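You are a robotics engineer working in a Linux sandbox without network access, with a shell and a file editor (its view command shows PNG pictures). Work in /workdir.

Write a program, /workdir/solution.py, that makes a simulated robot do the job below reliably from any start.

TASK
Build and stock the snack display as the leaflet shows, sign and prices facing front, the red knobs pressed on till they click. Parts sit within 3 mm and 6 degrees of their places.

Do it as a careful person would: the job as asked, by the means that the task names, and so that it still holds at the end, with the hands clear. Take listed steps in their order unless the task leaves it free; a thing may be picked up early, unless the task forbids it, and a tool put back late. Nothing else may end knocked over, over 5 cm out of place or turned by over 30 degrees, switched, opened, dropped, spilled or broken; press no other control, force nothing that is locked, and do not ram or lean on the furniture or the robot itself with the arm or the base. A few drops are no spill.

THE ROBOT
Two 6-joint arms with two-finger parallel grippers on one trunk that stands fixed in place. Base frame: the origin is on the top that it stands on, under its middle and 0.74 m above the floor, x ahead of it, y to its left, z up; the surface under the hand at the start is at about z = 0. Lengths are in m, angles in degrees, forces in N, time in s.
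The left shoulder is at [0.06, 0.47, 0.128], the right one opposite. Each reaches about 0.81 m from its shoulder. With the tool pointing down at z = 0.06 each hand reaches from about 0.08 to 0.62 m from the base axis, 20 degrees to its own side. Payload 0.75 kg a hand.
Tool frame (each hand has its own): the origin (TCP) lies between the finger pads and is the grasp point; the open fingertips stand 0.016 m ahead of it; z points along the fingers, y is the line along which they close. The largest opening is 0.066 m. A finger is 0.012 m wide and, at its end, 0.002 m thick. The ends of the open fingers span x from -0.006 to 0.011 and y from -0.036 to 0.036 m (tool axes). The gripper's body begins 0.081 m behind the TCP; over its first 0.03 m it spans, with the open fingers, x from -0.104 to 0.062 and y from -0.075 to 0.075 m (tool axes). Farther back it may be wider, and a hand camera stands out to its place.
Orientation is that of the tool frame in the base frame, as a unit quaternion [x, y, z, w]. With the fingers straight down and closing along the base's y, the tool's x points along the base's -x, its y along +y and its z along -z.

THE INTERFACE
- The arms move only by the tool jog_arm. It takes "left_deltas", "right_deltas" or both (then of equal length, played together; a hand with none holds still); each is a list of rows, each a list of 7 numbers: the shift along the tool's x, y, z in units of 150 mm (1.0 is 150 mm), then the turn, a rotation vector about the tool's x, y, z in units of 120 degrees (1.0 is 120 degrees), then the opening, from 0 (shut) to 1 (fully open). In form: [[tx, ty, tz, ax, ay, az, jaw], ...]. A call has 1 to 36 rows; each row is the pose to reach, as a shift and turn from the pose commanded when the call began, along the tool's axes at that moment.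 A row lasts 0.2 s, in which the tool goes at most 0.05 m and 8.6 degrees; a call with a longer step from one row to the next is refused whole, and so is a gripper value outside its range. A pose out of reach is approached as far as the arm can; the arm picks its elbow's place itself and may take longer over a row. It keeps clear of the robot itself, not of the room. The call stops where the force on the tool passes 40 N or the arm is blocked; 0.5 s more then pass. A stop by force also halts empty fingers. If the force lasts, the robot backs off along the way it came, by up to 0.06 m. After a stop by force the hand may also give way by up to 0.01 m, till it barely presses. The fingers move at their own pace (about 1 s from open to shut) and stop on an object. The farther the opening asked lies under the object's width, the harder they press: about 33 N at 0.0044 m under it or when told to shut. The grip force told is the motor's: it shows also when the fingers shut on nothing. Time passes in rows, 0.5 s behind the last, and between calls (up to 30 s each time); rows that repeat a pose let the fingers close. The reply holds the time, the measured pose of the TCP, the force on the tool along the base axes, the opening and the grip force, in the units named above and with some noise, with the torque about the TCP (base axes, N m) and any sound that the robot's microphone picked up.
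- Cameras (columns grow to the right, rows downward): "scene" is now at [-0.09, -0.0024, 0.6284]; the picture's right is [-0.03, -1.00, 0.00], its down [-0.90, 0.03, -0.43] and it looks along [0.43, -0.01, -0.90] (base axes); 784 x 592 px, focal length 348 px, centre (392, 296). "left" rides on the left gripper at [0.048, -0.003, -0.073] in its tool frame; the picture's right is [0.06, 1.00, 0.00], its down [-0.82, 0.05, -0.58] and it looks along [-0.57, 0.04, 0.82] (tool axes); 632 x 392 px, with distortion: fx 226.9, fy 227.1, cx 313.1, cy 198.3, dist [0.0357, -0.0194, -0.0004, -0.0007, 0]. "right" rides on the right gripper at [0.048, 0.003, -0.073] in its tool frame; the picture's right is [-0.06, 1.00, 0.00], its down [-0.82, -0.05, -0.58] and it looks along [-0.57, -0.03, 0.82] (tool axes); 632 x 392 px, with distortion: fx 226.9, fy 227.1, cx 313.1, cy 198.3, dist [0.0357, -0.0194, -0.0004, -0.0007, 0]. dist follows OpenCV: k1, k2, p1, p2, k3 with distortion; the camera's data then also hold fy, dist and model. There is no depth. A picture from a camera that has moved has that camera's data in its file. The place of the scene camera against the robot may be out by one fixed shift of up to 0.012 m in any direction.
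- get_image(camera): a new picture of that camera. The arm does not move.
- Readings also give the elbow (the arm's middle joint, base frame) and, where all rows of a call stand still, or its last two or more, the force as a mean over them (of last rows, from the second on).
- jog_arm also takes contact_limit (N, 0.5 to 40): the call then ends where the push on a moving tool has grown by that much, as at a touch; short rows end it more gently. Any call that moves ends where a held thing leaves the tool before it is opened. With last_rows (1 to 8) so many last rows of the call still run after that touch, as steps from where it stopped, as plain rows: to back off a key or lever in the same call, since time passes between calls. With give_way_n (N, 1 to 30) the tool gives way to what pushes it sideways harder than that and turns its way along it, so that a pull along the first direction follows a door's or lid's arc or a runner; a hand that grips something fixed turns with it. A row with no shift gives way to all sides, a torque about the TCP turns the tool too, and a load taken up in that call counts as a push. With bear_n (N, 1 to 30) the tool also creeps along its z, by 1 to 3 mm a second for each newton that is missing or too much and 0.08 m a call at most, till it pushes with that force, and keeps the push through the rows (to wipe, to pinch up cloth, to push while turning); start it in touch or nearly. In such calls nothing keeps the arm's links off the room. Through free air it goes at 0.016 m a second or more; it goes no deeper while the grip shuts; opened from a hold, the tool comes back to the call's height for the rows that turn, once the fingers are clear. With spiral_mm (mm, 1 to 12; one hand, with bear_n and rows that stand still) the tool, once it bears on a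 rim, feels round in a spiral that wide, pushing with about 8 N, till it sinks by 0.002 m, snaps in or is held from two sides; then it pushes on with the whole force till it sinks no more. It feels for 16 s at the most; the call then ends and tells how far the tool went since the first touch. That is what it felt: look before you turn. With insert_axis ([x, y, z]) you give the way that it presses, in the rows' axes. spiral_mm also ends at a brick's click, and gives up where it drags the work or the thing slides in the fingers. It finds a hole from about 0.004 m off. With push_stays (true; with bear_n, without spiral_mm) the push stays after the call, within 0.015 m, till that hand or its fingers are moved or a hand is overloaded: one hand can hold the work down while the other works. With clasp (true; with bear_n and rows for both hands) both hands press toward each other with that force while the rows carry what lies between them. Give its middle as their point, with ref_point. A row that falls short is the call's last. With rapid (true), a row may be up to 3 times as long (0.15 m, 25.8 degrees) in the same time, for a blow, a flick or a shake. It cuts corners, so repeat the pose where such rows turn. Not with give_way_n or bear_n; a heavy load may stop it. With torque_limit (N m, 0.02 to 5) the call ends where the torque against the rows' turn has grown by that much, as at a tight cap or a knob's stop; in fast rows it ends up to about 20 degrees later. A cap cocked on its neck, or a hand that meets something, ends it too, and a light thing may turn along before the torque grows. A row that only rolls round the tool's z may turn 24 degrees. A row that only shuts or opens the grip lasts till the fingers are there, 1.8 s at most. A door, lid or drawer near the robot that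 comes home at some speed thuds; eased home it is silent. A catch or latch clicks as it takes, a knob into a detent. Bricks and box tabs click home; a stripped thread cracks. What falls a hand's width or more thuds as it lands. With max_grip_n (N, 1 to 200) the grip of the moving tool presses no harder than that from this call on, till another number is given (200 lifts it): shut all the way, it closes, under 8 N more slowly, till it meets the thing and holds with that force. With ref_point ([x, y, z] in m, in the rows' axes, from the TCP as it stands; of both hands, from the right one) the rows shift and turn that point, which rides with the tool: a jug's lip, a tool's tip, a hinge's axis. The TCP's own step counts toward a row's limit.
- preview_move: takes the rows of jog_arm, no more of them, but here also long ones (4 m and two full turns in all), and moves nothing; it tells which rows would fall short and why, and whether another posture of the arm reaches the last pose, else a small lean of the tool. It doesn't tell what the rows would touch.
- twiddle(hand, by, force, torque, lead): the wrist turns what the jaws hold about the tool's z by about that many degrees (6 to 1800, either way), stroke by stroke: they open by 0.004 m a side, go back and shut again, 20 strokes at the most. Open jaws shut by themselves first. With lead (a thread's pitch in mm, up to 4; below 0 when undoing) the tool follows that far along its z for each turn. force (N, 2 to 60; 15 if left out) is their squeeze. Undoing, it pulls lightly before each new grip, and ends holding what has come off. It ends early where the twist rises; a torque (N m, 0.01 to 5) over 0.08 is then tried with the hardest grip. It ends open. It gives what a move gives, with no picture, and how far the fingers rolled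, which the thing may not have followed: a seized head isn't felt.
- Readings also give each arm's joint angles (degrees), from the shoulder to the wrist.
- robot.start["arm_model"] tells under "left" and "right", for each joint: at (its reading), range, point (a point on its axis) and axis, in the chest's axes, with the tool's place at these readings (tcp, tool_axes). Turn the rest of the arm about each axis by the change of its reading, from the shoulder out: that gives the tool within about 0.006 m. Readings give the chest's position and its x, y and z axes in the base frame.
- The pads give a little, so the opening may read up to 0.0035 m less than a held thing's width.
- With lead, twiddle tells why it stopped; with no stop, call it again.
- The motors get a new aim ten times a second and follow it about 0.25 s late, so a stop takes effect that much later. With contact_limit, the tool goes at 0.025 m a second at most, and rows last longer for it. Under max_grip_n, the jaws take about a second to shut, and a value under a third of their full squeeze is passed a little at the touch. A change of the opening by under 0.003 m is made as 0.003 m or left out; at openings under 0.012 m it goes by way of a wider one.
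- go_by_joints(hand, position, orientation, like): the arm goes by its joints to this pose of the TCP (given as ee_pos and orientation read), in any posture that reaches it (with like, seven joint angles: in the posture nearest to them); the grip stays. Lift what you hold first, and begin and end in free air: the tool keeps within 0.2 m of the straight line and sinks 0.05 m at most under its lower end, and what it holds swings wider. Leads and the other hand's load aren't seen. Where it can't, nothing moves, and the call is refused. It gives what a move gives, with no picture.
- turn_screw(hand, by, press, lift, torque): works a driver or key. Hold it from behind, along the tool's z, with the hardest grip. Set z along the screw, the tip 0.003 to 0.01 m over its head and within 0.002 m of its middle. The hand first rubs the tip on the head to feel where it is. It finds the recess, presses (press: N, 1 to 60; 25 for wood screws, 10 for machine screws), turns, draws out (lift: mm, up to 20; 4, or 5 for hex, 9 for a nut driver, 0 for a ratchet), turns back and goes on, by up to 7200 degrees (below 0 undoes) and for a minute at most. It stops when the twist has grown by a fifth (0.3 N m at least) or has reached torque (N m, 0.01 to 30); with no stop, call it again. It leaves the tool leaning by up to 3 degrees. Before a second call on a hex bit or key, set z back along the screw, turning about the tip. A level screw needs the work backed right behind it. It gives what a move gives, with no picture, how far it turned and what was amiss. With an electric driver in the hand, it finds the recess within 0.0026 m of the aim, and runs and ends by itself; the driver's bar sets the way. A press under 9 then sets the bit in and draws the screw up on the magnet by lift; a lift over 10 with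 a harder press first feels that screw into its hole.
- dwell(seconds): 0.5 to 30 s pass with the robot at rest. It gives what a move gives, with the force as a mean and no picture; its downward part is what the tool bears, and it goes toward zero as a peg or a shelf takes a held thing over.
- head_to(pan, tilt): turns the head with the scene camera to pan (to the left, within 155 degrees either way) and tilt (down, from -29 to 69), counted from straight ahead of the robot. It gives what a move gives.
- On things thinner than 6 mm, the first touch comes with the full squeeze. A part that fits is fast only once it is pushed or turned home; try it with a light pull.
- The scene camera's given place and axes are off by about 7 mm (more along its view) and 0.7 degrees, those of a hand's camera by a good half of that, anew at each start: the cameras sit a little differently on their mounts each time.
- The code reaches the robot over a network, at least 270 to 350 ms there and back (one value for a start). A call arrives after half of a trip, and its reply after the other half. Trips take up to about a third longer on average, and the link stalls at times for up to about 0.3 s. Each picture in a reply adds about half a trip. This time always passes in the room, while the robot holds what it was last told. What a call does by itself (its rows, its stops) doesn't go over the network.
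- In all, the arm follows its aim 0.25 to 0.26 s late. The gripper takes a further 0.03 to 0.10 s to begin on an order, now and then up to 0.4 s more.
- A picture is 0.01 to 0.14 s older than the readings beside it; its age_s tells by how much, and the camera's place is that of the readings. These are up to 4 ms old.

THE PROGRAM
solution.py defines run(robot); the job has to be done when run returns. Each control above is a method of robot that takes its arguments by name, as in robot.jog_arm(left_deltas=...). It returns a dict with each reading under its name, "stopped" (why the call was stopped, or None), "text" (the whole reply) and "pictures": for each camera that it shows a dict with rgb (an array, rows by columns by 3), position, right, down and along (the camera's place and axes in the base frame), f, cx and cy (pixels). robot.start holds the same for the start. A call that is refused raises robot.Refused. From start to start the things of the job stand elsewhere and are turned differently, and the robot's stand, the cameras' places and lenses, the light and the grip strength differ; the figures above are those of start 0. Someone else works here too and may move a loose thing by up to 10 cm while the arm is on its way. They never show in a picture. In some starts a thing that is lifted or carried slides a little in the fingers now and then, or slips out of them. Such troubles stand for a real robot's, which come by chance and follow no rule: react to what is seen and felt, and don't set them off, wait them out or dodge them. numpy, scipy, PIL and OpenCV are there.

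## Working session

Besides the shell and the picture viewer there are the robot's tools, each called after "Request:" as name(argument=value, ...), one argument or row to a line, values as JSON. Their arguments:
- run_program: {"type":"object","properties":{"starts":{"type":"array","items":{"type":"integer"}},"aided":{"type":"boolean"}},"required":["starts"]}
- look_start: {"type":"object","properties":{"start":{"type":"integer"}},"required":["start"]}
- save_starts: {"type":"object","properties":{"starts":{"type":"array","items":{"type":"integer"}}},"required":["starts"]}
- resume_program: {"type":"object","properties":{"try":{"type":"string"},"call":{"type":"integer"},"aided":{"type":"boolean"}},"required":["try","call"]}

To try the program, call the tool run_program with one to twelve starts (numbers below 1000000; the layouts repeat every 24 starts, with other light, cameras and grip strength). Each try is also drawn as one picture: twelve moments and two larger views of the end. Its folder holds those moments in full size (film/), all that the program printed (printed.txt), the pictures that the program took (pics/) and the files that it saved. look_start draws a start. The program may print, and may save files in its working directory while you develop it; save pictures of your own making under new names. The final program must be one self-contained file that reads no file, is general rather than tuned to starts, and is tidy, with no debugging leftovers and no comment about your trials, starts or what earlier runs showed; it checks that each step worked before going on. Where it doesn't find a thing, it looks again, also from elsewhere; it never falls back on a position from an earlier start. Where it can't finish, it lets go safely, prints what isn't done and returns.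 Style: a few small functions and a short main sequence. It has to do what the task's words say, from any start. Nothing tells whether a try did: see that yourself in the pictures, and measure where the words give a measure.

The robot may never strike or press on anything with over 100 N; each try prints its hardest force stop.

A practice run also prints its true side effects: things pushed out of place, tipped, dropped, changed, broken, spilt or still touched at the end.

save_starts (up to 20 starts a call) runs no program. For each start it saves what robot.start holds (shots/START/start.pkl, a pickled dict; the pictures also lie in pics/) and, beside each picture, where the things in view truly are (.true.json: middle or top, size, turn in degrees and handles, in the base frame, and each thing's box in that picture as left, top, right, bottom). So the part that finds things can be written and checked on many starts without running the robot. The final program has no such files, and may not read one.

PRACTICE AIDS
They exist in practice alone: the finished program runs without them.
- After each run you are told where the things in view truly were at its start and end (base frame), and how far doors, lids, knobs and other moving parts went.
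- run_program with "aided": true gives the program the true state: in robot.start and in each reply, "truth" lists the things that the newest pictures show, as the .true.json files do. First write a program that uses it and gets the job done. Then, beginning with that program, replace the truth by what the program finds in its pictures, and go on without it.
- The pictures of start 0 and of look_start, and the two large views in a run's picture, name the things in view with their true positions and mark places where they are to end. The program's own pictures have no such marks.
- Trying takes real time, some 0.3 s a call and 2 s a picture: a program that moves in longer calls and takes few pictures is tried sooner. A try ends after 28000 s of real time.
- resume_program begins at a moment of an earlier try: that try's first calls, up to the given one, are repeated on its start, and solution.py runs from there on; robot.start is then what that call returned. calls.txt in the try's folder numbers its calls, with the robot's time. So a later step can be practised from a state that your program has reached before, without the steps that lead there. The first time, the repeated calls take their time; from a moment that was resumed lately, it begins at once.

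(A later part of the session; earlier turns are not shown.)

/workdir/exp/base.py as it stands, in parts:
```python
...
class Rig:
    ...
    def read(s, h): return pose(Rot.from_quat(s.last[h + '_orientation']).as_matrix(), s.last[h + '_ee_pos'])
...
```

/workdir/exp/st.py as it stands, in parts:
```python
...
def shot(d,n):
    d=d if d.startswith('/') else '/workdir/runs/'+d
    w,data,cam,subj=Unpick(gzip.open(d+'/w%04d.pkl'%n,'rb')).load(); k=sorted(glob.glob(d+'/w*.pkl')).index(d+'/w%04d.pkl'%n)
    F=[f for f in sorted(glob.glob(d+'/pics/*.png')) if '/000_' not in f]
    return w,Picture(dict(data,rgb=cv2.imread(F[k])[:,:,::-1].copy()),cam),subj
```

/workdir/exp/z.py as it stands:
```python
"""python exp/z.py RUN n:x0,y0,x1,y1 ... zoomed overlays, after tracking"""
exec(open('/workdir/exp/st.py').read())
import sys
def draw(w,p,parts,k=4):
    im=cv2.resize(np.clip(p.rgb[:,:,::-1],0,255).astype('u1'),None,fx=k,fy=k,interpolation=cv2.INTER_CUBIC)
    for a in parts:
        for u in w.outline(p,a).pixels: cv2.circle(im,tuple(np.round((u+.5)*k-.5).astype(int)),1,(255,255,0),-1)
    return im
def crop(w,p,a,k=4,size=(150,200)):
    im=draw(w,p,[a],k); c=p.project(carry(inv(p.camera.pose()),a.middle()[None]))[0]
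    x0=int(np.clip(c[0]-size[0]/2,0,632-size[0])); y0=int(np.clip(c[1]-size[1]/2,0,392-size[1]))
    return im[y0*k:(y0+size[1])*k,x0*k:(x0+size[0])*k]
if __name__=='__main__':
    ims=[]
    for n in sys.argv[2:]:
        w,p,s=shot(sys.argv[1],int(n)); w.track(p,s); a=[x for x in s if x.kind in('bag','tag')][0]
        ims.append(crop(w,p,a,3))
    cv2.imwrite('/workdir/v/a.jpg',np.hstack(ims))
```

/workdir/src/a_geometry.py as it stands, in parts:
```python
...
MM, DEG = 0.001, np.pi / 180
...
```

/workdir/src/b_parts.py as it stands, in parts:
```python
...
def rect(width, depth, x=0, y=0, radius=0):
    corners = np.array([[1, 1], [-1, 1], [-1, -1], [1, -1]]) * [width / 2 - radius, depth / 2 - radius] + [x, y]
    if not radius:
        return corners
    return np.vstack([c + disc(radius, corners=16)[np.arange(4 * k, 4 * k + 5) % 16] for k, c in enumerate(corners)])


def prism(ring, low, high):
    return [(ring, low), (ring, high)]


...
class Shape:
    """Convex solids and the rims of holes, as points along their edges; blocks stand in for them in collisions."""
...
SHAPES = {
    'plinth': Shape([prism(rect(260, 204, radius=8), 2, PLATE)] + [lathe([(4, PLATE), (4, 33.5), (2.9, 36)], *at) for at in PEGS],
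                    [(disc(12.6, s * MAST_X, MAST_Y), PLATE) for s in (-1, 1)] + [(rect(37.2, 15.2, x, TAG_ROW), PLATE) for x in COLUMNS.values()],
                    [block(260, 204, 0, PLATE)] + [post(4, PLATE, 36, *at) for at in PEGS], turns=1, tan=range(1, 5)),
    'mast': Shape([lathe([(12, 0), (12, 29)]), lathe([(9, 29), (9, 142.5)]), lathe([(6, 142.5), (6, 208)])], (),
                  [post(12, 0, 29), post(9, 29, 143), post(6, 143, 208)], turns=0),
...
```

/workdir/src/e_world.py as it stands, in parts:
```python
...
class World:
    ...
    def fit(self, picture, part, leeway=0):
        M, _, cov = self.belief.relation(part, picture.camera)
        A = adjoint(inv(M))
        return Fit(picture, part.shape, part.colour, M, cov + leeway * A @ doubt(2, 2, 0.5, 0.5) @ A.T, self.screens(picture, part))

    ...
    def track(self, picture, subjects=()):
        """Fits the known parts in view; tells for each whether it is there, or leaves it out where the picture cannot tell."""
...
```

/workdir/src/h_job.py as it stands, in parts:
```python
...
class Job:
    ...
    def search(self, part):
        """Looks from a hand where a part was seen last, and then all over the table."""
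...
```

View /workdir/v/a.jpg

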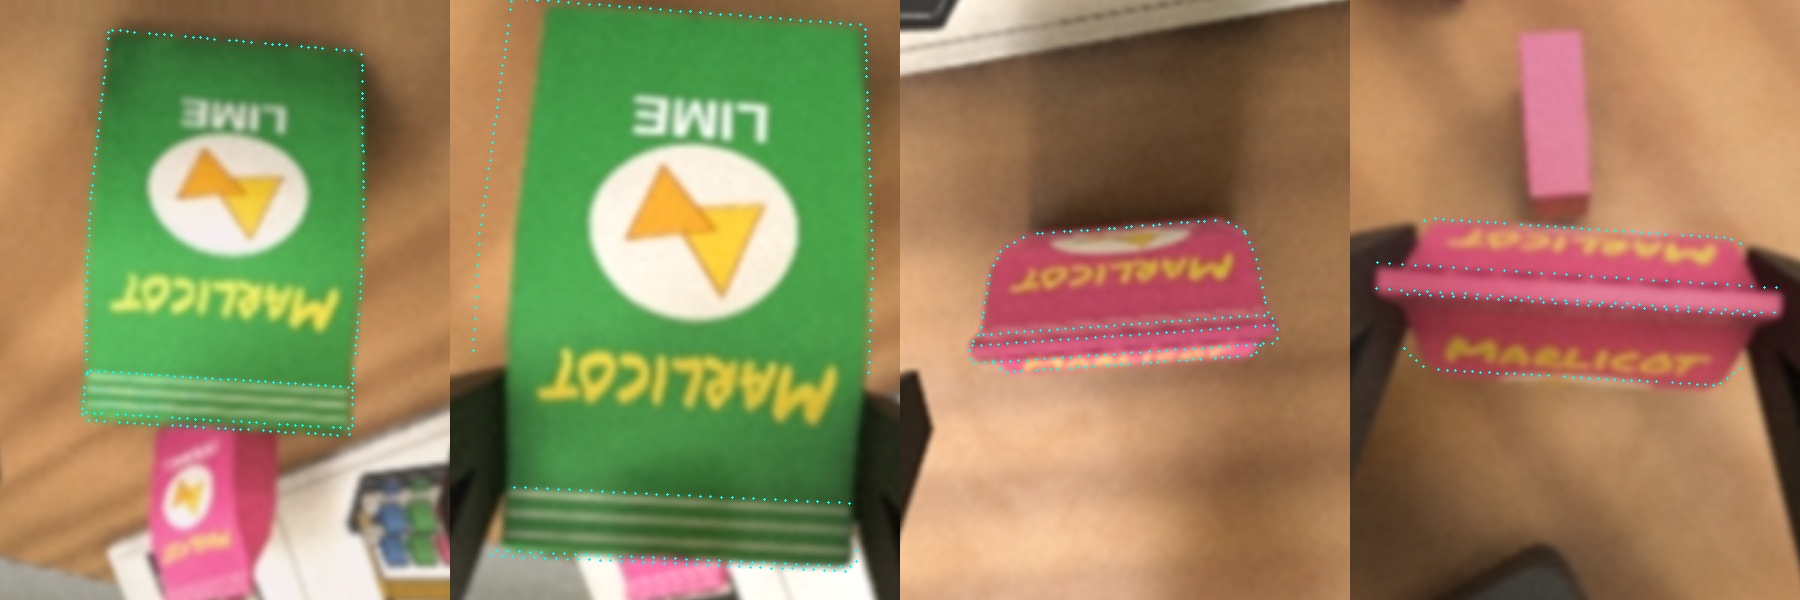

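```bash
cd /workdir; cat > exp/t11.py <<'E'
exec(open('/workdir/exp/st.py').read())
import re,sys
def bag(sx,sy,sz): return Shape([[(rect(52*sx, d*sy), z*sz) for d, z in ((26, 0), (26, 41), (19, 56), (3, 71))], prism(rect(52*sx, 3*sy), 71*sz, 80*sz)], (), SHAPES['bag'].blocks)
out=[]
for s in sys.argv[1:]:
    d='020_start'+s; L=open('/workdir/runs/%s/log.txt'%d).read().split('\n')
    for i,l in enumerate(L):
        if 'in hand' in l and 'leave' not in l and '_bag' in L[i-1]:
            pk=[x for x in L[:i] if ' pick ' in x][-1]; n=int(l.split()[0])
            w,p,sub=shot(d,n); a=sub[0]; side=a.parent.side
            res=[]
            for sx,sy,sz in [(1,1,1),(.95,1,1),(.92,1,1),(.89,1,1),(.86,1,1),(.9,1.05,1),(.9,1.1,1),(.9,1.05,1.05),(1,.9,1),(1,.8,1),(1.04,.85,1)]:
                a.shape=bag(sx,sy,sz); f=w.fit(p,a,1); res.append('%.2f'%f.edges)
            print(s,n,re.search(r'w\d+@\S+ lean\S+',pk).group(0).ljust(18),'%.1f'%(w.widths[side]/MM),*res,flush=True)
E
export OMP_NUM_THREADS=1; echo "                 1 .95 .92 .89 .86 | .9,1.05 .9,1.1 .9,1.05,1.05 | 1,.9 1,.8 1.04,.85"; python exp/t11.py 27 33 32 25 35
```

```text
                 1 .95 .92 .89 .86 | .9,1.05 .9,1.1 .9,1.05,1.05 | 1,.9 1,.8 1.04,.85
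27 495 w52@0,74 lean-40   46.5 0.61 0.64 0.72 0.73 0.49 0.74 0.75 0.61 0.62 0.62 0.62
27 521 w52@0,50 lean10    48.2 0.70 0.73 0.72 0.71 0.72 0.71 0.71 0.72 0.66 0.60 0.65
27 538 w52@0,75 lean30    46.8 0.61 0.63 0.60 0.58 0.59 0.59 0.58 0.59 0.46 0.56 0.46
27 580 w26@2,38 lean20    23.5 0.42 0.43 0.45 0.49 0.43 0.49 0.42 0.39 0.51 0.48 0.41
27 596 w52@0,75 lean30    47.9 0.61 0.61 0.55 0.56 0.55 0.56 0.52 0.57 0.48 0.43 0.43
33 295 w52@0,49 lean30    47.3 0.59 0.62 0.61 0.64 0.61 0.53 0.64 0.56 0.39 0.39 0.45
33 323 w52@0,76 lean10    48.1 0.78 0.85 0.89 0.89 0.86 0.88 0.84 0.87 0.74 0.71 0.71
33 340 w52@0,75 lean-30   47.3 0.62 0.70 0.72 0.73 0.48 0.75 0.73 0.62 0.63 0.63 0.61
33 365 w52@0,75 lean30    47.3 0.62 0.63 0.64 0.67 0.65 0.64 0.65 0.66 0.55 0.46 0.54
33 427 w52@0,75 lean30    47.3 0.58 0.62 0.62 0.67 0.54 0.53 0.51 0.56 0.61 0.64 0.63
33 458 w3@5,86 lean30     2.6 0.58 0.56 0.60 0.58 0.62 0.45 0.56 0.50 0.70 0.64 0.61
33 484 w3@0,87 lean0      2.6 0.51 0.48 0.50 0.60 0.62 0.45 0.55 0.43 0.63 0.61 0.61
32 348 w52@0,49 lean30    47.3 0.64 0.67 0.66 0.67 0.59 0.60 0.48 0.66 0.57 0.41 0.45
32 375 w52@0,75 lean30    48.3 0.32 0.37 0.68 0.71 0.38 0.64 0.39 0.62 0.60 0.52 0.66
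32 401 w52@0,74 lean-40   48.3 0.67 0.75 0.73 0.56 0.50 0.61 0.63 0.49 0.66 0.67 0.66
32 428 w52@0,50 lean20    47.0 0.68 0.69 0.69 0.74 0.73 0.73 0.65 0.73 0.55 0.57 0.55
32 453 w52@0,75 lean30    47.0 0.56 0.61 0.57 0.57 0.59 0.61 0.37 0.62 0.62 0.59 0.59
32 478 w3@-6,86 lean-30   4.3 0.60 0.62 0.63 0.64 0.51 0.44 0.39 0.46 0.61 0.46 0.53
25 542 w52@0,49 lean30    46.8 0.37 0.34 0.33 0.33 0.30 0.34 0.31 0.36 0.30 0.28 0.31
25 580 w52@0,73 lean-50   47.7 0.09 0.09 0.09 0.09 0.08 0.09 0.09 0.10 0.09 0.09 0.09
25 657 w52@0,75 lean30    48.1 0.40 0.39 0.38 0.37 0.38 0.35 0.35 0.36 0.34 0.26 0.35
25 682 w3@-6,86 lean-30   4.6 0.12 0.13 0.10 0.12 0.12 0.13 0.13 0.12 0.12 0.14 0.12
25 782 w3@-4,87 lean-20   5.2 0.09 0.09 0.09 0.06 0.14 0.07 0.15 0.09 0.08 0.09 0.09
25 812 w3@-4,87 lean-20   4.2 0.10 0.11 0.12 0.11 0.12 0.09 0.09 0.12 0.11 0.10 0.09
35 376 w52@0,50 lean0     46.4 0.62 0.72 0.83 0.84 0.71 0.82 0.77 0.70 0.66 0.73 0.66
35 394 w52@0,76 lean-20   47.2 0.66 0.73 0.75 0.67 0.61 0.71 0.70 0.61 0.65 0.58 0.63
35 434 w52@0,76 lean10    47.6 0.78 0.80 0.83 0.84 0.83 0.81 0.69 0.82 0.79 0.66 0.74
35 451 w52@0,75 lean-30   48.4 0.67 0.72 0.75 0.70 0.42 0.73 0.73 0.66 0.66 0.64 0.62
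35 476 w52@0,76 lean20    47.2 0.52 0.43 0.47 0.39 0.48 0.51 0.46 0.48 0.55 0.57 0.57
35 504 w3@2,87 lean10     2.7 0.66 0.62 0.57 0.66 0.70 0.56 0.65 0.51 0.63 0.58 0.60
```

```bash
cd /workdir; cat > exp/z2.py <<'E'
"""python exp/z2.py start:n ... plain pictures side by side with fitted outline of the first subject"""
exec(open('/workdir/exp/z.py').read().split("if __name__")[0])
ims=[]
for a in sys.argv[1:]:
    s,n=a.split(':'); w,p,sub=shot(s if '_' in s else '020_start'+s,int(n)); w.track(p,sub)
    im=draw(w,p,sub,2)[:640,230:1030]; im=cv2.resize(im,(600,480),interpolation=cv2.INTER_AREA); cv2.putText(im,a,(5,20),0,.7,(255,255,255),2); ims.append(im)
while len(ims)%3: ims.append(ims[0]*0)
cv2.imwrite('/workdir/v/a.jpg',np.vstack([np.hstack(ims[i:i+3]) for i in range(0,len(ims),3)]))
E
export OMP_NUM_THREADS=1; python exp/z2.py 33:458 33:484 32:478 25:580 25:682 27:580
```

```text
(no output)
```

View /workdir/v/a.jpg

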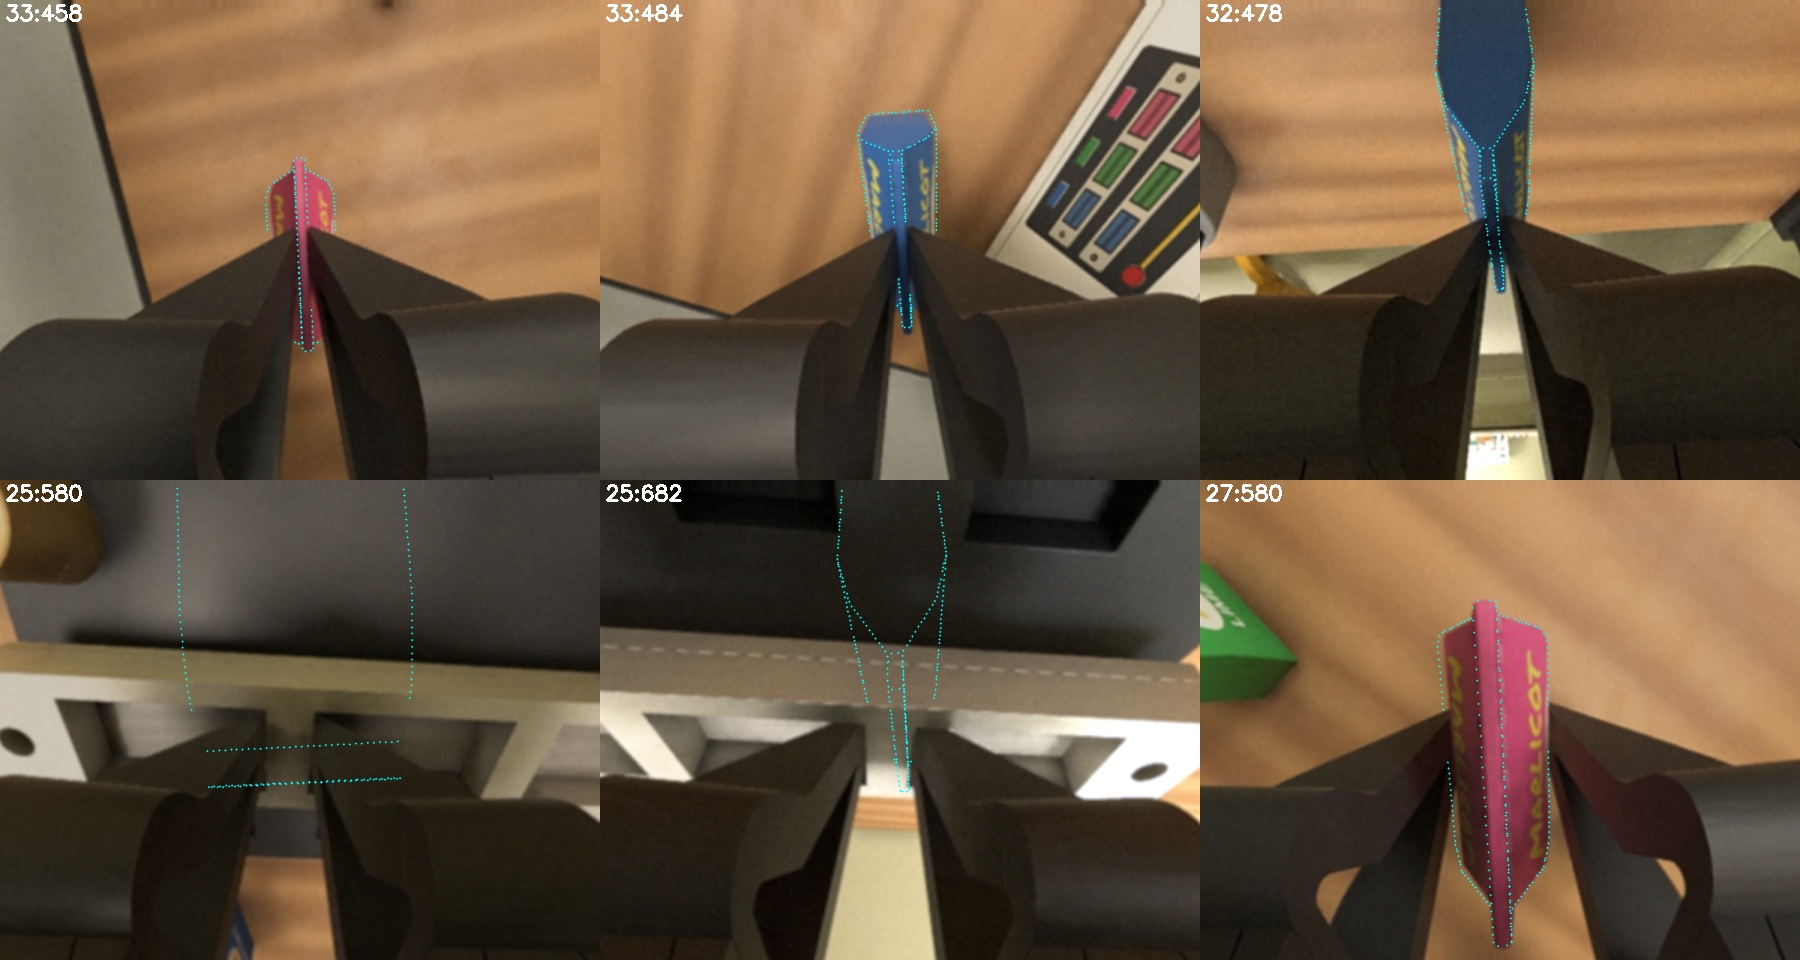

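```bash
cd /workdir; for s in 24 25 26 27 28 29 30 31 32 33 34 35; do echo "== $s: $(grep -c ' pick ' runs/020_start$s/log.txt) picks;  pics $(ls runs/020_start$s/pics/*.png | wc -l) w $(ls runs/020_start$s/w*.pkl | wc -l)"; grep -E "slipped|thud" runs/020_start$s/log.txt | cut -c1-110; done; grep -B12 -A3 "slipped" runs/020_start32/log.txt | head -40 | sed 's/probed //; s/, / /g; s/   */ /g' | cut -c1-170
```

```text
== 24: 24 picks;  pics 276 w 273
== 25: 24 picks;  pics 396 w 393
 386  782.4    reply {'stopped': 'stopped in row 8 (left hand): the held thing left the tool; the commanded po
 386  782.4 TROUBLE in must_follow : the shelf has slipped out of the fingers
 402  815.1 TROUBLE in must_follow : the shelf has slipped out of the fingers
 459  933.9    reply {'stopped': 'stopped in row 25 (left hand): the held thing left the tool; the commanded p
 459  933.9 TROUBLE in must_follow : the shelf has slipped out of the fingers
== 26: 2 picks;  pics 23 w 20
== 27: 16 picks;  pics 217 w 214
== 28: 6 picks;  pics 180 w 177
 116  259.3    reply {'heard': 'thud'}
== 29: 13 picks;  pics 99 w 96
== 30: 1 picks;  pics 178 w 175
== 31: 22 picks;  pics 167 w 164
 322  719.3    reply {'heard': 'thud'}
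 372  837.3    reply {'heard': 'thud'}
== 32: 17 picks;  pics 292 w 289
 302  633.9    reply {'stopped': 'stopped in row 12 (left hand): the held thing left the tool; the commanded p
 302  633.9 TROUBLE in must_follow : the shelf has slipped out of the fingers
 496 1012.8 TROUBLE in must_follow : the blue bag has slipped out of the fingers
== 33: 21 picks;  pics 193 w 190
== 34: 19 picks;  pics 315 w 312
== 35: 18 picks;  pics 182 w 179
 407  841.8    reply {'heard': 'thud'}
 290 605.5 glance
 291 605.5 look
 291 605.5 pick shelf [256. 308. 12.] left w13@33,28 lean20 cost2.6
 292 610.0 grip 27.0 -> 26.5 0.1 tool moved [-0.2 0.1 0.4]
 294 616.7 look shelf:ok(e0.86 p1.00 s1 n508 d0.9/0.1)
 296 620.3 look shelf:ok(e0.78 p1.00 s1 n573 d0.5/0.0)
 298 625.2 approached [-1.7 -0.4 -0.6 0.1 -0.1 -0.1] in 2
 299 626.8 grip 0.0 -> 11.8 27.8 tool moved [-0.3 0.2 0.1]
 301 628.9 look shelf:ok(e0.87 p0.96 s1 n373 d0.5/0.2)
 301 628.9 in hand [ 0.4 -1.7 0.1 0.1 -0. -0.1]
 301 628.9 insert [ 0. -1.2 4.6 2.7 0. 0. ]
 302 633.9 reply {'stopped': 'stopped in row 12 (left hand): the held thing left the tool; the commanded pose is now the measured one' 'heard': 'thud' 'stopped in ro
 302 633.9 TROUBLE in must_follow : the shelf has slipped out of the fingers
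 302 633.9 recover
 304 638.0 grip 27.0 -> 27.0 0.1 tool moved [ 0.3 0.4 -0.1]
 304 638.0 glance
--
 482 991.3 [-1.9 5.4 13.1 16.4 7.7 -0.1] F [-1.5 -1.7 0.0] lined up False
 484 993.0 look plinth:ok(e0.88 p0.90 s0 n130 d0.2/0.0) shelf:ok(e0.75 p0.22 s0 n92 d0.2/0.0) blue_bag:ok(e0.67 p0.72 s3 n213 d1.2/0.3)
 484 993.0 [-4.7 2.0 4.0 16.1 7.9 -0.2] F [-1.5 -3.2 -1.6] lined up False
 486 995.9 look plinth:ok(e0.90 p0.89 s0 n116 d0.1/0.0) shelf:ok(e0.77 p0.44 s0 n104 d0.2/0.1) blue_bag:ok(e0.67 p0.72 s0 n213 d0.5/0.1)
 486 995.9 [-2.5 6.2 17.2 16.6 6.8 0.1] F [-3.6 -5.2 -2.4] lined up False
 488 998.9 look plinth:ok(e0.93 p0.89 s0 n123 d0.3/0.0) shelf:ok(e0.74 p0.33 s0 n93 d0.1/0.1) blue_bag:ok(e0.68 p0.72 s0 n212 d0.2/0.1)
 488 998.9 [-2.7 5.2 13.3 16.6 7.2 0.0] F [-4.1 -5.1 -1.7] lined up False
 494 1006.8 look plinth:ok(e0.95 p0.91 s0 n108 d0.5/0.1) shelf:ok(e0.97 p0.21 s0 n53 d0.2/0.1) blue_bag:ok(e0.58 p0.58 s3 n212 d1.0/1.1)
 494 1006.8 roll [-4.1,2.8,8.0] [-0.7,0.5,3.0] [1.6,-0.3,0.3] [1.5,0.6,-4.6] [1.2,0.1,-7.4]
 494 1006.8 [0.7 0.0 -6.6 0.1 1.0 -0.1] F [-1.1 -4.0 0.2] rolled True
 495 1009.8 [6.0 -0.1 -8.4 0.4 -1.2 0.1] F [4.9 5.7 5.4] sunk False
 496 1012.8 reply {'stopped': 'stopped in row 11 (right hand): the held thing left the tool; the commanded pose is now the measured one' 'stopped in row 11 (right hand
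 496 1012.8 TROUBLE in must_follow : the blue bag has slipped out of the fingers
 496 1012.8 recover
 498 1016.6 grip 17.3 -> 16.8 0.2 tool moved [0.4 0.6 0.2]
 498 1016.6 glance
```

```bash
cd /workdir; sed -n '/^ 304 /,/===== upper green/p' runs/020_start32/log.txt | grep -v "vote\|approached\|look\|lined" | sed 's/probed //; s/, / /g; s/   */ /g' | cut -c1-150 | head -20; echo; echo ==== 25; sed -n '/===== lower shelf/,/===== upper green/p' runs/020_start25/log.txt | grep -v "vote\|approached\| look\|lined\|glance" | sed 's/probed //; s/, / /g; s/   */ /g' | cut -c1-150 | head -90
```

```text
 304 638.0 grip 27.0 -> 27.0 0.1 tool moved [ 0.3 0.4 -0.1]
 304 638.0 glance
 305 638.0 detect shelf True [275. 312. 12.] up [ 0. -0. 1.]
 306 642.8 glance
 307 642.8 search shelf
 309 646.3 ===== upper shelf
 309 646.3 glance
 310 646.3 pick shelf [275. 312. 12.] left w13@-33,28 lean20 cost4.2
 311 650.1 grip 27.0 -> 27.0 0.1 tool moved [ 0.2 -0.2 0.8]
 317 660.2 grip 0.0 -> 11.8 27.0 tool moved [ 0.2 -0.2 0.2]
 319 662.2 in hand [ 0.4 -0.6 1. 0.1 0.2 0. ]
 319 662.2 insert [ 0. -1.2 4.6 2.7 0. 0. ]
 321 671.8 [-16.7 -13.0 22.6 3.0 -1.0 -0.1] F [2.8 -6.1 0.9] came over
 332 686.7 roll [-0.0,-0.2,3.4] [-0.6,-0.6,0.1] [-0.5,-0.6,-2.5] [0.1,-0.6,-7.3] [0.2,-1.2,-9.8]
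 332 686.7 [0.2 -2.3 -10.0 0.4 0.1 -0.1] F [5.4 -9.6 0.5] rolled True
 333 689.1 [0.2 -0.8 -12.8 0.1 -0.0 0.1] F [4.8 -8.6 0.9] sunk True
 333 689.1 leave; in hand [ 0.3 -0.6 0.8 0.1 0.3 0. ]
 334 690.6 grip 29.0 -> 28.8 0.1 tool moved [ 0.1 0.1 -0.4]
 336 692.6 sits [ 0.4 -0.6 0.5 -0.3 0. -0.1] True
 336 692.6 ===== upper green bag

==== 25
 302 626.1 ===== lower shelf
 303 626.1 pick shelf [366. 332. 12.] left w13@33,28 lean0 cost1.2
 304 631.6 grip 27.0 -> 27.2 0.0 tool moved [ 1. -1.2 0.9]
 312 653.2 grip 0.0 -> 11.6 32.1 tool moved [0.3 0.1 0.2]
 314 655.3 in hand [-0.1 1.2 -0.3 -0.1 0.3 0.1]
 314 655.3 insert [ 0. -1.2 5.2 13.5 0. 0. ]
 317 668.0 [0.1 -21.9 45.6 15.3 0.6 0.4] F [1.2 -2.9 0.0] came over
 326 682.2 roll [0.3,-0.6,3.1] [0.4,-1.0,0.5] [1.2,-0.7,-0.1] [0.7,0.4,-0.1]
 326 682.2 [0.7 0.4 -0.1 3.1 -0.2 -0.3] F [-4.7 8.3 3.4] rolled False
 336 694.8 roll [1.7,-1.0,6.4] [-0.2,0.4,0.4] [-0.3,1.3,-1.8] [0.1,1.4,-4.3] [0.3,1.1,-8.0]
 336 694.8 [0.7 -10.4 -10.0 -19.8 -0.5 0.0] F [-3.2 6.1 -1.6] rolled False
 342 706.2 roll [0.3,0.4,3.0] [0.3,0.5,3.3] [0.3,0.6,2.8]
 342 706.2 [0.3 0.6 2.8 -5.0 -0.1 -0.0] F [2.6 -5.1 1.6] rolled False
 351 719.8 roll [0.0,1.8,2.1] [-0.2,0.8,2.3] [0.1,0.7,2.2]
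 351 719.8 [0.1 0.7 2.2 -5.0 -0.0 -0.4] F [1.9 -3.8 6.2] rolled False
 359 733.4 roll [-0.2,-1.9,3.5] [1.6,-1.5,3.0] [2.5,-1.2,3.3]
 359 733.4 [2.5 -1.2 3.3 3.4 -0.7 -0.2] F [-7.0 9.1 7.0] rolled False
 367 745.8 roll [0.5,-1.5,4.9] [1.7,-1.1,4.3]
 367 745.8 [1.7 -1.1 4.3 5.3 -0.5 0.0] F [-6.2 6.3 6.7] rolled False
 375 758.9 roll [0.5,0.6,2.6] [0.7,0.7,2.9] [1.1,0.7,3.0]
 375 758.9 [1.1 0.7 3.0 -2.8 -0.4 -0.0] F [-1.0 -1.3 10.1] rolled False
 380 766.0 roll [1.2,2.9,4.2] [1.0,2.2,4.0] [0.6,1.7,3.8]
 380 766.0 [0.6 1.7 3.8 -2.4 -0.3 0.1] F [2.9 -4.3 9.0] rolled False
 380 766.0 TROUBLE in run : the shelf does not go in
 380 766.0 recover
 385 778.1 set down
 386 782.4 reply {'stopped': 'stopped in row 8 (left hand): the held thing left the tool; the commanded pose is now the measured one' 'heard': 'thud' 
 386 782.4 TROUBLE in must_follow : the shelf has slipped out of the fingers
 386 782.4 recover
 388 786.5 grip 27.0 -> 27.0 0.1 tool moved [0.1 0.1 0.1]
 389 786.5 detect shelf True [403. 388. 12.] up [ 0. -0. 1.]
 391 791.9 search shelf
 393 795.8 ===== lower shelf
 394 795.8 pick shelf [403. 388. 12.] left w40@2,21 lean20 cost1.2
 395 801.4 grip 54.0 -> 54.0 0.0 tool moved [0.2 0.7 0.2]
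 401 813.0 grip 0.0 -> 39.5 32.1 tool moved [ 0.4 0. -0. ]
 402 815.1 reply {'stopped': 'stopped in row 6 (left hand): the held thing left the tool; the commanded pose is now the measured one' 'stopped in row 
 402 815.1 TROUBLE in must_follow : the shelf has slipped out of the fingers
 402 815.1 recover
 404 819.4 grip 54.0 -> 54.3 0.0 tool moved [0.1 0. 0. ]
 405 819.4 detect shelf True [403. 387. 12.] up [ 0. -0. 1.]
 407 827.3 search shelf
 409 831.3 ===== lower shelf
 410 831.3 pick shelf [576. 213. 12.] left w40@2,21 lean20 cost1.4
 411 836.4 grip 54.0 -> 54.3 0.0 tool moved [0.3 0.1 0.5]
 415 843.9 TROUBLE in pick : the shelf is not where it was
 415 843.9 recover
 416 843.9 detect shelf True [594. 116. 12.] up [-0. -0. 1.]
 418 852.5 search shelf
 420 857.1 ===== lower shelf
 421 857.1 pick shelf [595. 116. 12.] left w13@-33,28 lean-20 cost1.8
 422 861.7 grip 27.0 -> 27.3 0.1 tool moved [ 0.6 0.4 -0.7]
 428 873.0 grip 0.0 -> 11.6 31.5 tool moved [0.2 0.2 1. ]
 430 875.1 in hand [-0.2 1.7 -1.1 -0.4 -0.1 0.2]
 430 875.1 insert [ 0. -1.2 5.2 13.5 0. 0. ]
 432 883.4 [21.4 -0.2 61.9 16.9 0.6 0.4] F [0.9 -3.1 0.4] came over
 443 899.3 roll [-1.3,-2.0,2.2] [-0.6,-1.1,-0.3] [-0.7,0.3,-2.1] [-0.6,0.8,-4.3] [-0.6,0.5,-7.7]
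 443 899.3 [-0.4 -0.4 -7.8 -0.2 0.3 0.0] F [-0.9 4.8 -0.2] rolled True
 444 901.9 [-0.7 0.7 -13.5 -0.0 0.0 -0.1] F [-0.1 -0.2 6.8] sunk True
 444 901.9 leave; in hand [-0.2 1.8 -1.2 -0.3 0.1 0.4]
 445 903.4 grip 29.0 -> 28.6 0.0 tool moved [ 0.7 0.7 -2.1]
 447 905.4 sits [-0.4 -0.3 0.3 0.6 0.1 0.1] True
 447 905.4 ===== upper shelf
 448 905.4 pick shelf [404. 386. 12.] left w13@33,27 lean30 cost2.0
 449 909.6 grip 27.0 -> 28.6 0.0 tool moved [0.9 0.1 0.7]
 456 924.4 grip 0.0 -> 11.6 32.3 tool moved [-0.1 0.1 -0. ]
 458 926.5 in hand [-0.1 -0.8 -1. 0.1 0.1 0.5]
 458 926.5 insert [ 0. -1.2 5.2 13.5 0. 0. ]
 459 933.9 reply {'stopped': 'stopped in row 25 (left hand): the held thing left the tool; the commanded pose is now the measured one' 'heard': 'thud'
 459 933.9 TROUBLE in must_follow : the shelf has slipped out of the fingers
 459 933.9 recover
 461 938.0 grip 27.0 -> 27.0 0.0 tool moved [0.3 0.3 0.2]
 462 938.0 detect shelf False [376. 209. 276.] up [-0.4 0. 0.9]
 464 945.0 detect shelf False [376. 209. 276.] up [-0.4 0. 0.9]
 464 945.0 search shelf
 466 950.3 detect shelf False [376. 209. 276.] up [-0.4 0. 0.9]
 468 952.9 detect shelf False [376. 209. 276.] up [-0.4 0. 0.9]
 470 956.0 detect shelf False [376. 209. 276.] up [-0.4 0. 0.9]
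 472 963.4 detect shelf False [376. 209. 276.] up [-0.4 0. 0.9]
 474 967.3 detect shelf False [376. 209. 276.] up [-0.4 0. 0.9]
 476 970.5 detect shelf False [376. 209. 276.] up [-0.4 0. 0.9]
 478 974.8 detect shelf False [376. 209. 276.] up [-0.4 0. 0.9]
 480 978.9 detect shelf False [376. 209. 276.] up [-0.4 0. 0.9]
 483 986.0 detect shelf False [376. 209. 276.] up [-0.4 0. 0.9]
 485 990.2 detect shelf False [376. 209. 276.] up [-0.4 0. 0.9]
 487 995.4 detect shelf False [376. 209. 276.] up [-0.4 0. 0.9]
 489 999.8 detect shelf False [376. 209. 276.] up [-0.4 0. 0.9]
 491 1004.0 detect shelf False [376. 209. 276.] up [-0.4 0. 0.9]
 493 1009.4 detect shelf False [376. 209. 276.] up [-0.4 0. 0.9]
 493 1009.4 TROUBLE in search : the shelf is not to be found
```

```bash
cd /workdir; ls runs/020_start25/o04[5-6]*.jpg | tr '\n' ' '; python - <<'E'
import cv2,numpy as np
d='/workdir/runs/020_start25/'
a=cv2.imread(d+'o0464.jpg'); b=cv2.imread('/workdir/runs/020_start28/'+sorted(f for f in __import__('os').listdir('/workdir/runs/020_start28') if f.startswith('o0') and cv2.imread('/workdir/runs/020_start28/'+f).shape[0]==592)[-1])
cv2.imwrite('/workdir/v/a.jpg',np.hstack([a,b]))
E
sed -n '/===== left mast/,$p' runs/020_start28/log.txt | grep -v "vote\|approached\|lined\|glance" | sed 's/probed //; s/, / /g; s/   */ /g' | cut -c1-170 | sed -n '/===== header/,$p' | head -50
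```

```text
runs/020_start25/o0451.jpg runs/020_start25/o0453.jpg runs/020_start25/o0458.jpg runs/020_start25/o0462.jpg runs/020_start25/o0464.jpg runs/020_start25/o0466.jpg runs/020_start25/o0468.jpg  78 182.2 ===== header
 79 182.2 look
 80 191.2 pick header [549. 219. 27.] left w6@0,40 lean-10 cost0.6
 81 193.1 grip 20.0 -> 20.3 0.1 tool moved [ 0.6 -0.4 -0.5]
 83 196.7 look header:ok(e0.73 p0.97 s5 n270 d2.1/0.2)
 88 207.7 grip 0.0 -> 5.1 22.7 tool moved [-0.5 -0.2 -0.7]
 90 209.8 look header:ok(e0.74 p0.92 s1 n245 d0.8/0.8)
 90 209.8 in hand [ 0.9 0.6 -5.2 0.5 0.2 -0.2]
 90 209.8 insert [ 0. -3.5 6.1 15.3 0. 0. ]
 92 216.2 look plinth:ok(e0.93 p0.91 s2 n268 d2.0/0.3) header:ok(e0.70 p0.90 s1 n248 d0.3/0.3) mast:ok(e0.71 p0.99 s1 n43 d0.4/0.2) mast:unseen
 92 216.2 [17.9 11.6 32.0 16.0 0.3 0.2] F [-3.4 6.0 -4.5] came over
 95 221.4 look plinth:ok(e0.94 p1.00 s0 n214 d0.3/0.1) header:ok(e0.68 p0.93 s1 n250 d0.2/0.3) mast:ok(e0.72 p0.99 s0 n33 d0.2/0.0) mast:unseen
 101 228.7 look plinth:ok(e0.93 p0.98 s0 n221 d0.8/0.1) header:ok(e0.71 p0.93 s5 n242 d1.5/1.7) mast:ok(e0.72 p1.00 s0 n16 d0.1/0.0) mast:unseen
 101 228.7 roll [0.4,-2.4,4.7] [1.0,-0.1,-0.8] [1.2,0.6,-2.2] [2.5,1.2,-2.4] [1.9,0.9,-5.0]
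 101 228.7 [3.4 -0.8 -4.7 -0.7 -1.3 -0.1] F [2.8 -8.7 4.5] rolled True
 102 233.7 [-3.9 2.9 -26.6 -1.8 5.0 -0.2] F [1.4 -5.2 21.7] sunk False
 104 237.6 look plinth:ok(e0.90 p0.96 s0 n203 d0.4/0.1) header:ok(e0.45 p0.73 s7 n246 d0.3/0.6) mast:NOW(e0.18 p0.10 s13 n47 d13.3/1.2) mast:unseen
 106 240.8 look plinth:ok(e0.90 p0.97 s0 n216 d0.3/0.0) header:ok(e0.47 p0.77 s2 n247 d0.2/0.3) mast:NOW(e0.19 p0.11 s6 n45 d8.8/0.9) mast:unseen
 108 244.2 look plinth:ok(e0.90 p0.97 s0 n210 d0.2/0.0) header:ok(e0.47 p0.78 s1 n245 d0.3/0.2) mast:NOW(e0.15 p0.06 s5 n48 d8.2/0.8) mast:unseen
 114 252.2 look plinth:ok(e0.84 p0.87 s1 n222 d1.0/0.2) header:ok(e0.43 p0.71 s0 n244 d0.5/0.3) mast:okW(e0.58 p0.75 s12 n40 d12.7/1.2) mast:unseen
 114 252.2 roll [-0.2,-2.2,4.1] [-0.9,-0.1,0.2] [0.8,2.1,-2.4] [0.5,1.9,-5.1] [1.8,1.4,-8.1]
 114 252.2 [1.0 -4.9 -8.2 0.0 -0.0 1.9] F [4.4 -7.0 1.9] rolled True
 115 256.9 [-0.3 2.1 -63.4 -0.3 0.5 -0.1] F [3.4 -7.2 3.3] sunk True
 115 256.9 leave; in hand [ 1.3 -0. -4.3 -0.5 -2.2 0.1]
 116 259.3 reply {'heard': 'thud'}
 116 259.3 grip 22.0 -> 22.1 0.0 tool moved [ 0. 0.2 -0.3]
 118 261.6 look plinth:ok(e0.91 p0.96 s1 n229 d0.6/0.3) header:NOW(e0.26 p0.00 s6 n262 d7.7/2.7) mast:NO(e0.23 p0.59 s4 n49 d0.6/0.6)
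 120 265.6 look plinth:ok(e0.92 p0.95 s1 n242 d1.1/0.1) header:NO(e0.11 p0.00 s4 n191 d3.7/5.3) mast:NO(e0.28 p0.68 s0 n48 d0.2/0.2)
 122 272.5 look plinth:ok(e0.89 p0.97 s1 n173 d1.7/0.2) header:NO(e0.27 p0.00 s10 n161 d34.5/4.2)
 122 272.5 TROUBLE in leave : the header does not sit in its place
 122 272.5 recover
 123 272.5 look header:NO(e0.27 p0.00 s14 n191 d33.0/5.6) mast:NO(e0.20 p0.33 s0 n46 d0.2/0.1) riser:NO(e0.27 p0.89 s0 n38 d0.5/0.0)
 123 272.5 detect header False [243. 11. 179.] up [0. 0. 1.]
 123 272.5 detect riser True [136. 41. 27.] up [ 0. -0. 1.]
 125 279.8 look header:NO(e0.28 p0.00 s13 n187 d33.6/5.0) mast:NO(e0.20 p0.33 s0 n46 d0.2/0.1)
 125 279.8 detect header False [243. 11. 179.] up [0. 0. 1.]
 125 279.8 search header
 127 286.9 look header:NO(e0.17 p0.18 s6 n266 d4.4/8.4)
 127 286.9 detect header True [114. 90. 27.] up [-0. -0. 1.]
 127 286.9 ===== header
 128 286.9 look mast:NO(e0.16 p0.20 s1 n74 d0.4/0.2)
 130 293.3 look header:ok(e0.91 p0.56 s1 n241 d1.0/0.2) mast:NO(e0.16 p0.38 s1 n79 d0.4/0.1)
 130 293.3 pick header [115. 91. 28.] left w6@0,40 lean-30 cost5.1
 131 296.1 grip 20.0 -> 19.1 0.1 tool moved [-1.2 0.2 0.1]
 133 300.0 look header:ok(e0.89 p0.31 s1 n204 d1.1/0.3)
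 135 304.3 look header:ok(e0.82 p0.82 s2 n239 d0.8/0.2)
 137 309.6 grip 0.0 -> 5.1 23.0 tool moved [0.2 0.1 0.3]
 139 311.6 look header:ok(e0.73 p0.78 s1 n189 d0.7/0.5)
 139 311.6 in hand [ 1.5 0.1 -0.6 0.3 -0.1 0.1]
 139 311.6 insert [ 0. -3.5 7.2 25.5 0. 0. ]
```

View /workdir/v/a.jpg

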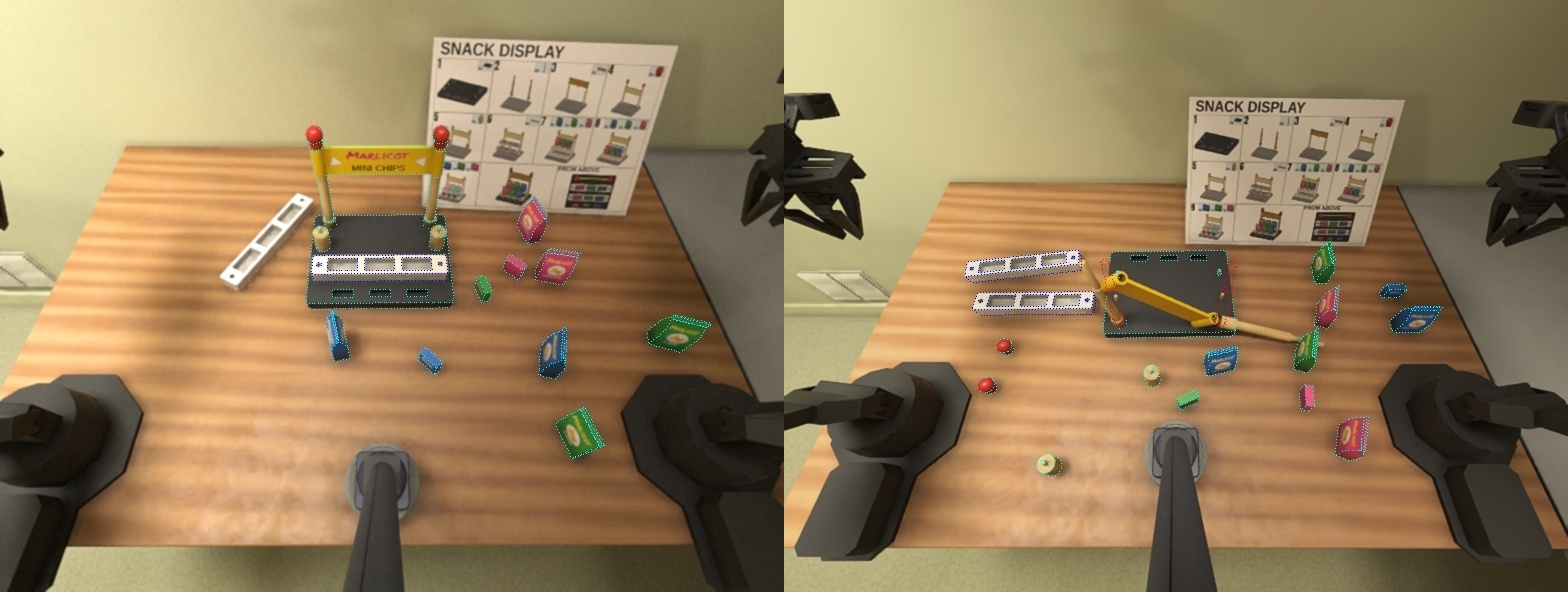

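```bash
cd /workdir; sed -i 's|F=\[f for f in sorted(glob.glob(d+./pics/\*.png.)) if ./000_. not in f\]|F=[f for f in sorted(glob.glob(d+"/pics/*.png"),key=lambda f:int(f.split("/")[-1].split("_")[0])) if "/000_" not in f]|' exp/st.py; tail -3 exp/st.py | cut -c1-200; echo == 26; sed -n '/===== right mast/,$p' runs/020_start26/log.txt | sed 's/probed //; s/, / /g; s/   */ /g' | cut -c1-170 | head -32; echo == 30; sed -n '/===== left mast/,$p' runs/020_start30/log.txt | grep -v "vote\|approached" | sed 's/probed //; s/, / /g; s/   */ /g' | cut -c1-170 | head -40
```

```text
    w,data,cam,subj=Unpick(gzip.open(d+'/w%04d.pkl'%n,'rb')).load(); k=sorted(glob.glob(d+'/w*.pkl')).index(d+'/w%04d.pkl'%n)
    F=[f for f in sorted(glob.glob(d+"/pics/*.png"),key=lambda f:int(f.split("/")[-1].split("_")[0])) if "/000_" not in f]
    return w,Picture(dict(data,rgb=cv2.imread(F[k])[:,:,::-1].copy()),cam),subj
== 26
 53 145.9 ===== right mast
 53 145.9 glance
 54 145.9 look
 54 145.9 pick mast [ 482. -278. 104.] right w18@0,130 lean50 cost0.1
 55 150.4 grip 32.0 -> 33.5 0.1 tool moved [ 0.1 -0.5 -0.5]
 58 158.4 look mast:ok(e0.75 p1.00 s2 n206 d1.5/0.2)
 59 162.0 approached [-1.5 -0.7 0.5 0. -0.2 0.1] in 1
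 60 163.6 grip 0.0 -> 16.4 33.0 tool moved [-0.3 0.2 -0.3]
 62 165.7 look mast:ok(e0.78 p0.73 s6 n184 d3.3/1.0)
 62 165.7 in hand [ 0. 2.3 0.9 0.9 0.1 -0. ]
 62 165.7 insert [-3.7 0. 8.3 0. 18. 0. ]
 65 178.6 look plinth:unseen mast:unseen
 65 178.6 recover
 66 181.9 recover
 67 184.4 recover
 68 186.8 recover
 69 189.3 recover
 70 191.7 recover
 71 194.2 recover
 72 196.6 recover
 73 199.1 recover
 74 201.5 recover
 75 204.0 recover
 76 206.4 Traceback (most recent call last):
 File "solution.py" line 2005 in run
 else: final_run(robot)
 ~~~~~~~~~^^^^^^^
 File "solution.py" line 1877 in run
 job.finish()
 ~~~~~~~~~~^^
 File "solution.py" line 1867 in finish
 arm.let_down()
== 30
 69 175.6 ===== left mast
 69 175.6 glance
 70 175.6 look blue_bag:NO(e0.22 p0.30 s0 n70 d0.2/0.0)
 70 175.6 detect blue bag True [ 234. -199. 40.] up [-0. 0. 1.]
 70 175.6 detect mast False [ 0. 0. 104.] up [0. 0. 1.]
 70 175.6 pick mast [ 412. -188. 104.] right w18@0,130 lean60 cost0.2
 71 191.3 grip 32.0 -> 32.0 0.0 tool moved [ 0.1 -1.8 0.6]
 74 198.8 look mast:okW(e0.79 p0.56 s4 n198 d3.6/0.5)
 76 204.1 grip 0.0 -> 15.0 33.0 tool moved [0.1 0.3 0.5]
 78 206.2 look mast:ok(e0.80 p0.51 s3 n198 d1.4/0.3)
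 78 206.2 in hand [ 0.7 0.8 0. 0.2 0.3 -0. ]
 78 206.2 insert [ 0. 3.7 8.3 18. 0. 0. ]
 80 215.3 look plinth:ok(e0.95 p0.90 s0 n80 d0.2/0.1) mast:ok(e0.84 p0.31 s1 n195 d0.5/0.2)
 80 215.3 [-43.9 7.9 40.9 20.7 -1.0 -0.1] F [-1.3 -3.4 -1.5] came over
 81 219.1 [0.8 3.9 13.0 17.9 -0.3 -0.2] F [-3.7 -5.3 -1.5] lined up False
 83 220.7 look plinth:ok(e0.89 p0.82 s0 n70 d0.3/0.0) mast:ok(e0.84 p0.23 s1 n195 d0.3/0.2)
 83 220.7 [-1.1 4.4 10.9 18.5 -0.0 0.0] F [-4.4 -4.7 -0.2] lined up False
 85 223.8 look plinth:ok(e0.95 p0.91 s0 n72 d0.3/0.0) mast:ok(e0.84 p0.22 s0 n194 d0.1/0.0)
 85 223.8 [-1.1 3.3 8.3 17.7 -0.0 -0.1] F [-4.6 -4.5 -0.3] lined up True
 91 231.5 look plinth:ok(e0.84 p0.98 s0 n56 d0.2/0.1) mast:ok(e0.82 p0.27 s21 n176 d2.1/1.0)
 91 231.5 roll [-0.8,2.9,5.1] [0.5,1.4,1.5] [-0.3,-1.4,-0.6] [-1.3,-0.4,-1.6] [-2.4,-0.4,-2.5]
 91 231.5 [-2.5 -3.0 -1.9 -0.8 0.5 -0.2] F [-6.4 -5.2 0.9] rolled False
 93 235.7 look plinth:ok(e0.95 p0.99 s0 n67 d0.2/0.1) mast:ok(e0.84 p0.20 s0 n190 d0.2/0.1)
 93 235.7 [-0.7 2.6 4.6 17.7 -0.2 -0.1] F [-3.9 -4.2 -1.0] lined up False
 95 238.5 look plinth:ok(e0.95 p0.97 s0 n67 d0.1/0.0) mast:ok(e0.84 p0.23 s0 n190 d0.1/0.0)
 95 238.5 [-0.3 3.4 6.5 18.0 -0.2 0.0] F [-3.4 -4.1 -0.7] lined up True
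 101 246.1 look plinth:ok(e0.80 p0.94 s0 n57 d0.3/0.1) mast:ok(e0.84 p0.25 s0 n178 d0.2/0.1)
 101 246.1 roll [-0.7,3.5,10.0] [-0.1,1.7,1.0] [-1.1,-0.9,-0.1] [-1.5,-1.3,-1.1] [-2.1,-1.2,-1.9]
 101 246.1 [-2.7 -2.1 -1.5 -0.2 0.7 0.1] F [-4.9 -4.8 2.3] rolled False
 102 250.8 [-3.3 -0.7 10.5 -1.1 17.9 -0.4] F [-2.9 -3.6 -0.1] lined up False
 104 252.4 look plinth:ok(e0.77 p0.88 s0 n71 d0.6/0.1) mast:ok(e0.76 p0.10 s0 n193 d0.2/0.1)
 104 252.4 [-5.7 -0.1 10.8 0.6 18.2 -0.2] F [-2.9 -3.2 -0.8] lined up False
 106 255.1 look plinth:ok(e0.75 p0.87 s1 n71 d0.4/0.1) mast:ok(e0.77 p0.11 s0 n193 d0.1/0.0)
 106 255.1 [-5.7 -0.5 11.9 0.4 17.6 0.1] F [-3.4 -4.1 0.1] lined up False
 108 257.9 look plinth:ok(e0.75 p0.92 s0 n70 d0.2/0.0) mast:ok(e0.78 p0.12 s0 n193 d0.1/0.0)
 108 257.9 [-3.8 -0.5 9.0 -0.2 17.7 0.3] F [-4.3 -5.3 1.2] lined up True
 114 265.3 look plinth:ok(e0.79 p0.98 s0 n54 d0.4/0.1) mast:ok(e0.85 p0.24 s0 n179 d0.1/0.0)
 114 265.3 roll [-2.7,0.3,4.2] [-1.3,-0.9,1.7] [0.4,-0.3,-1.1] [0.7,-0.5,-4.3] [0.4,-0.4,-8.5]
 114 265.3 [-0.3 -0.3 -9.0 0.7 -0.5 -0.0] F [-4.9 -6.0 -0.1] rolled True
 115 267.6 [0.1 0.3 -13.1 0.1 -0.1 -0.2] F [0.4 0.1 0.7] sunk True
```

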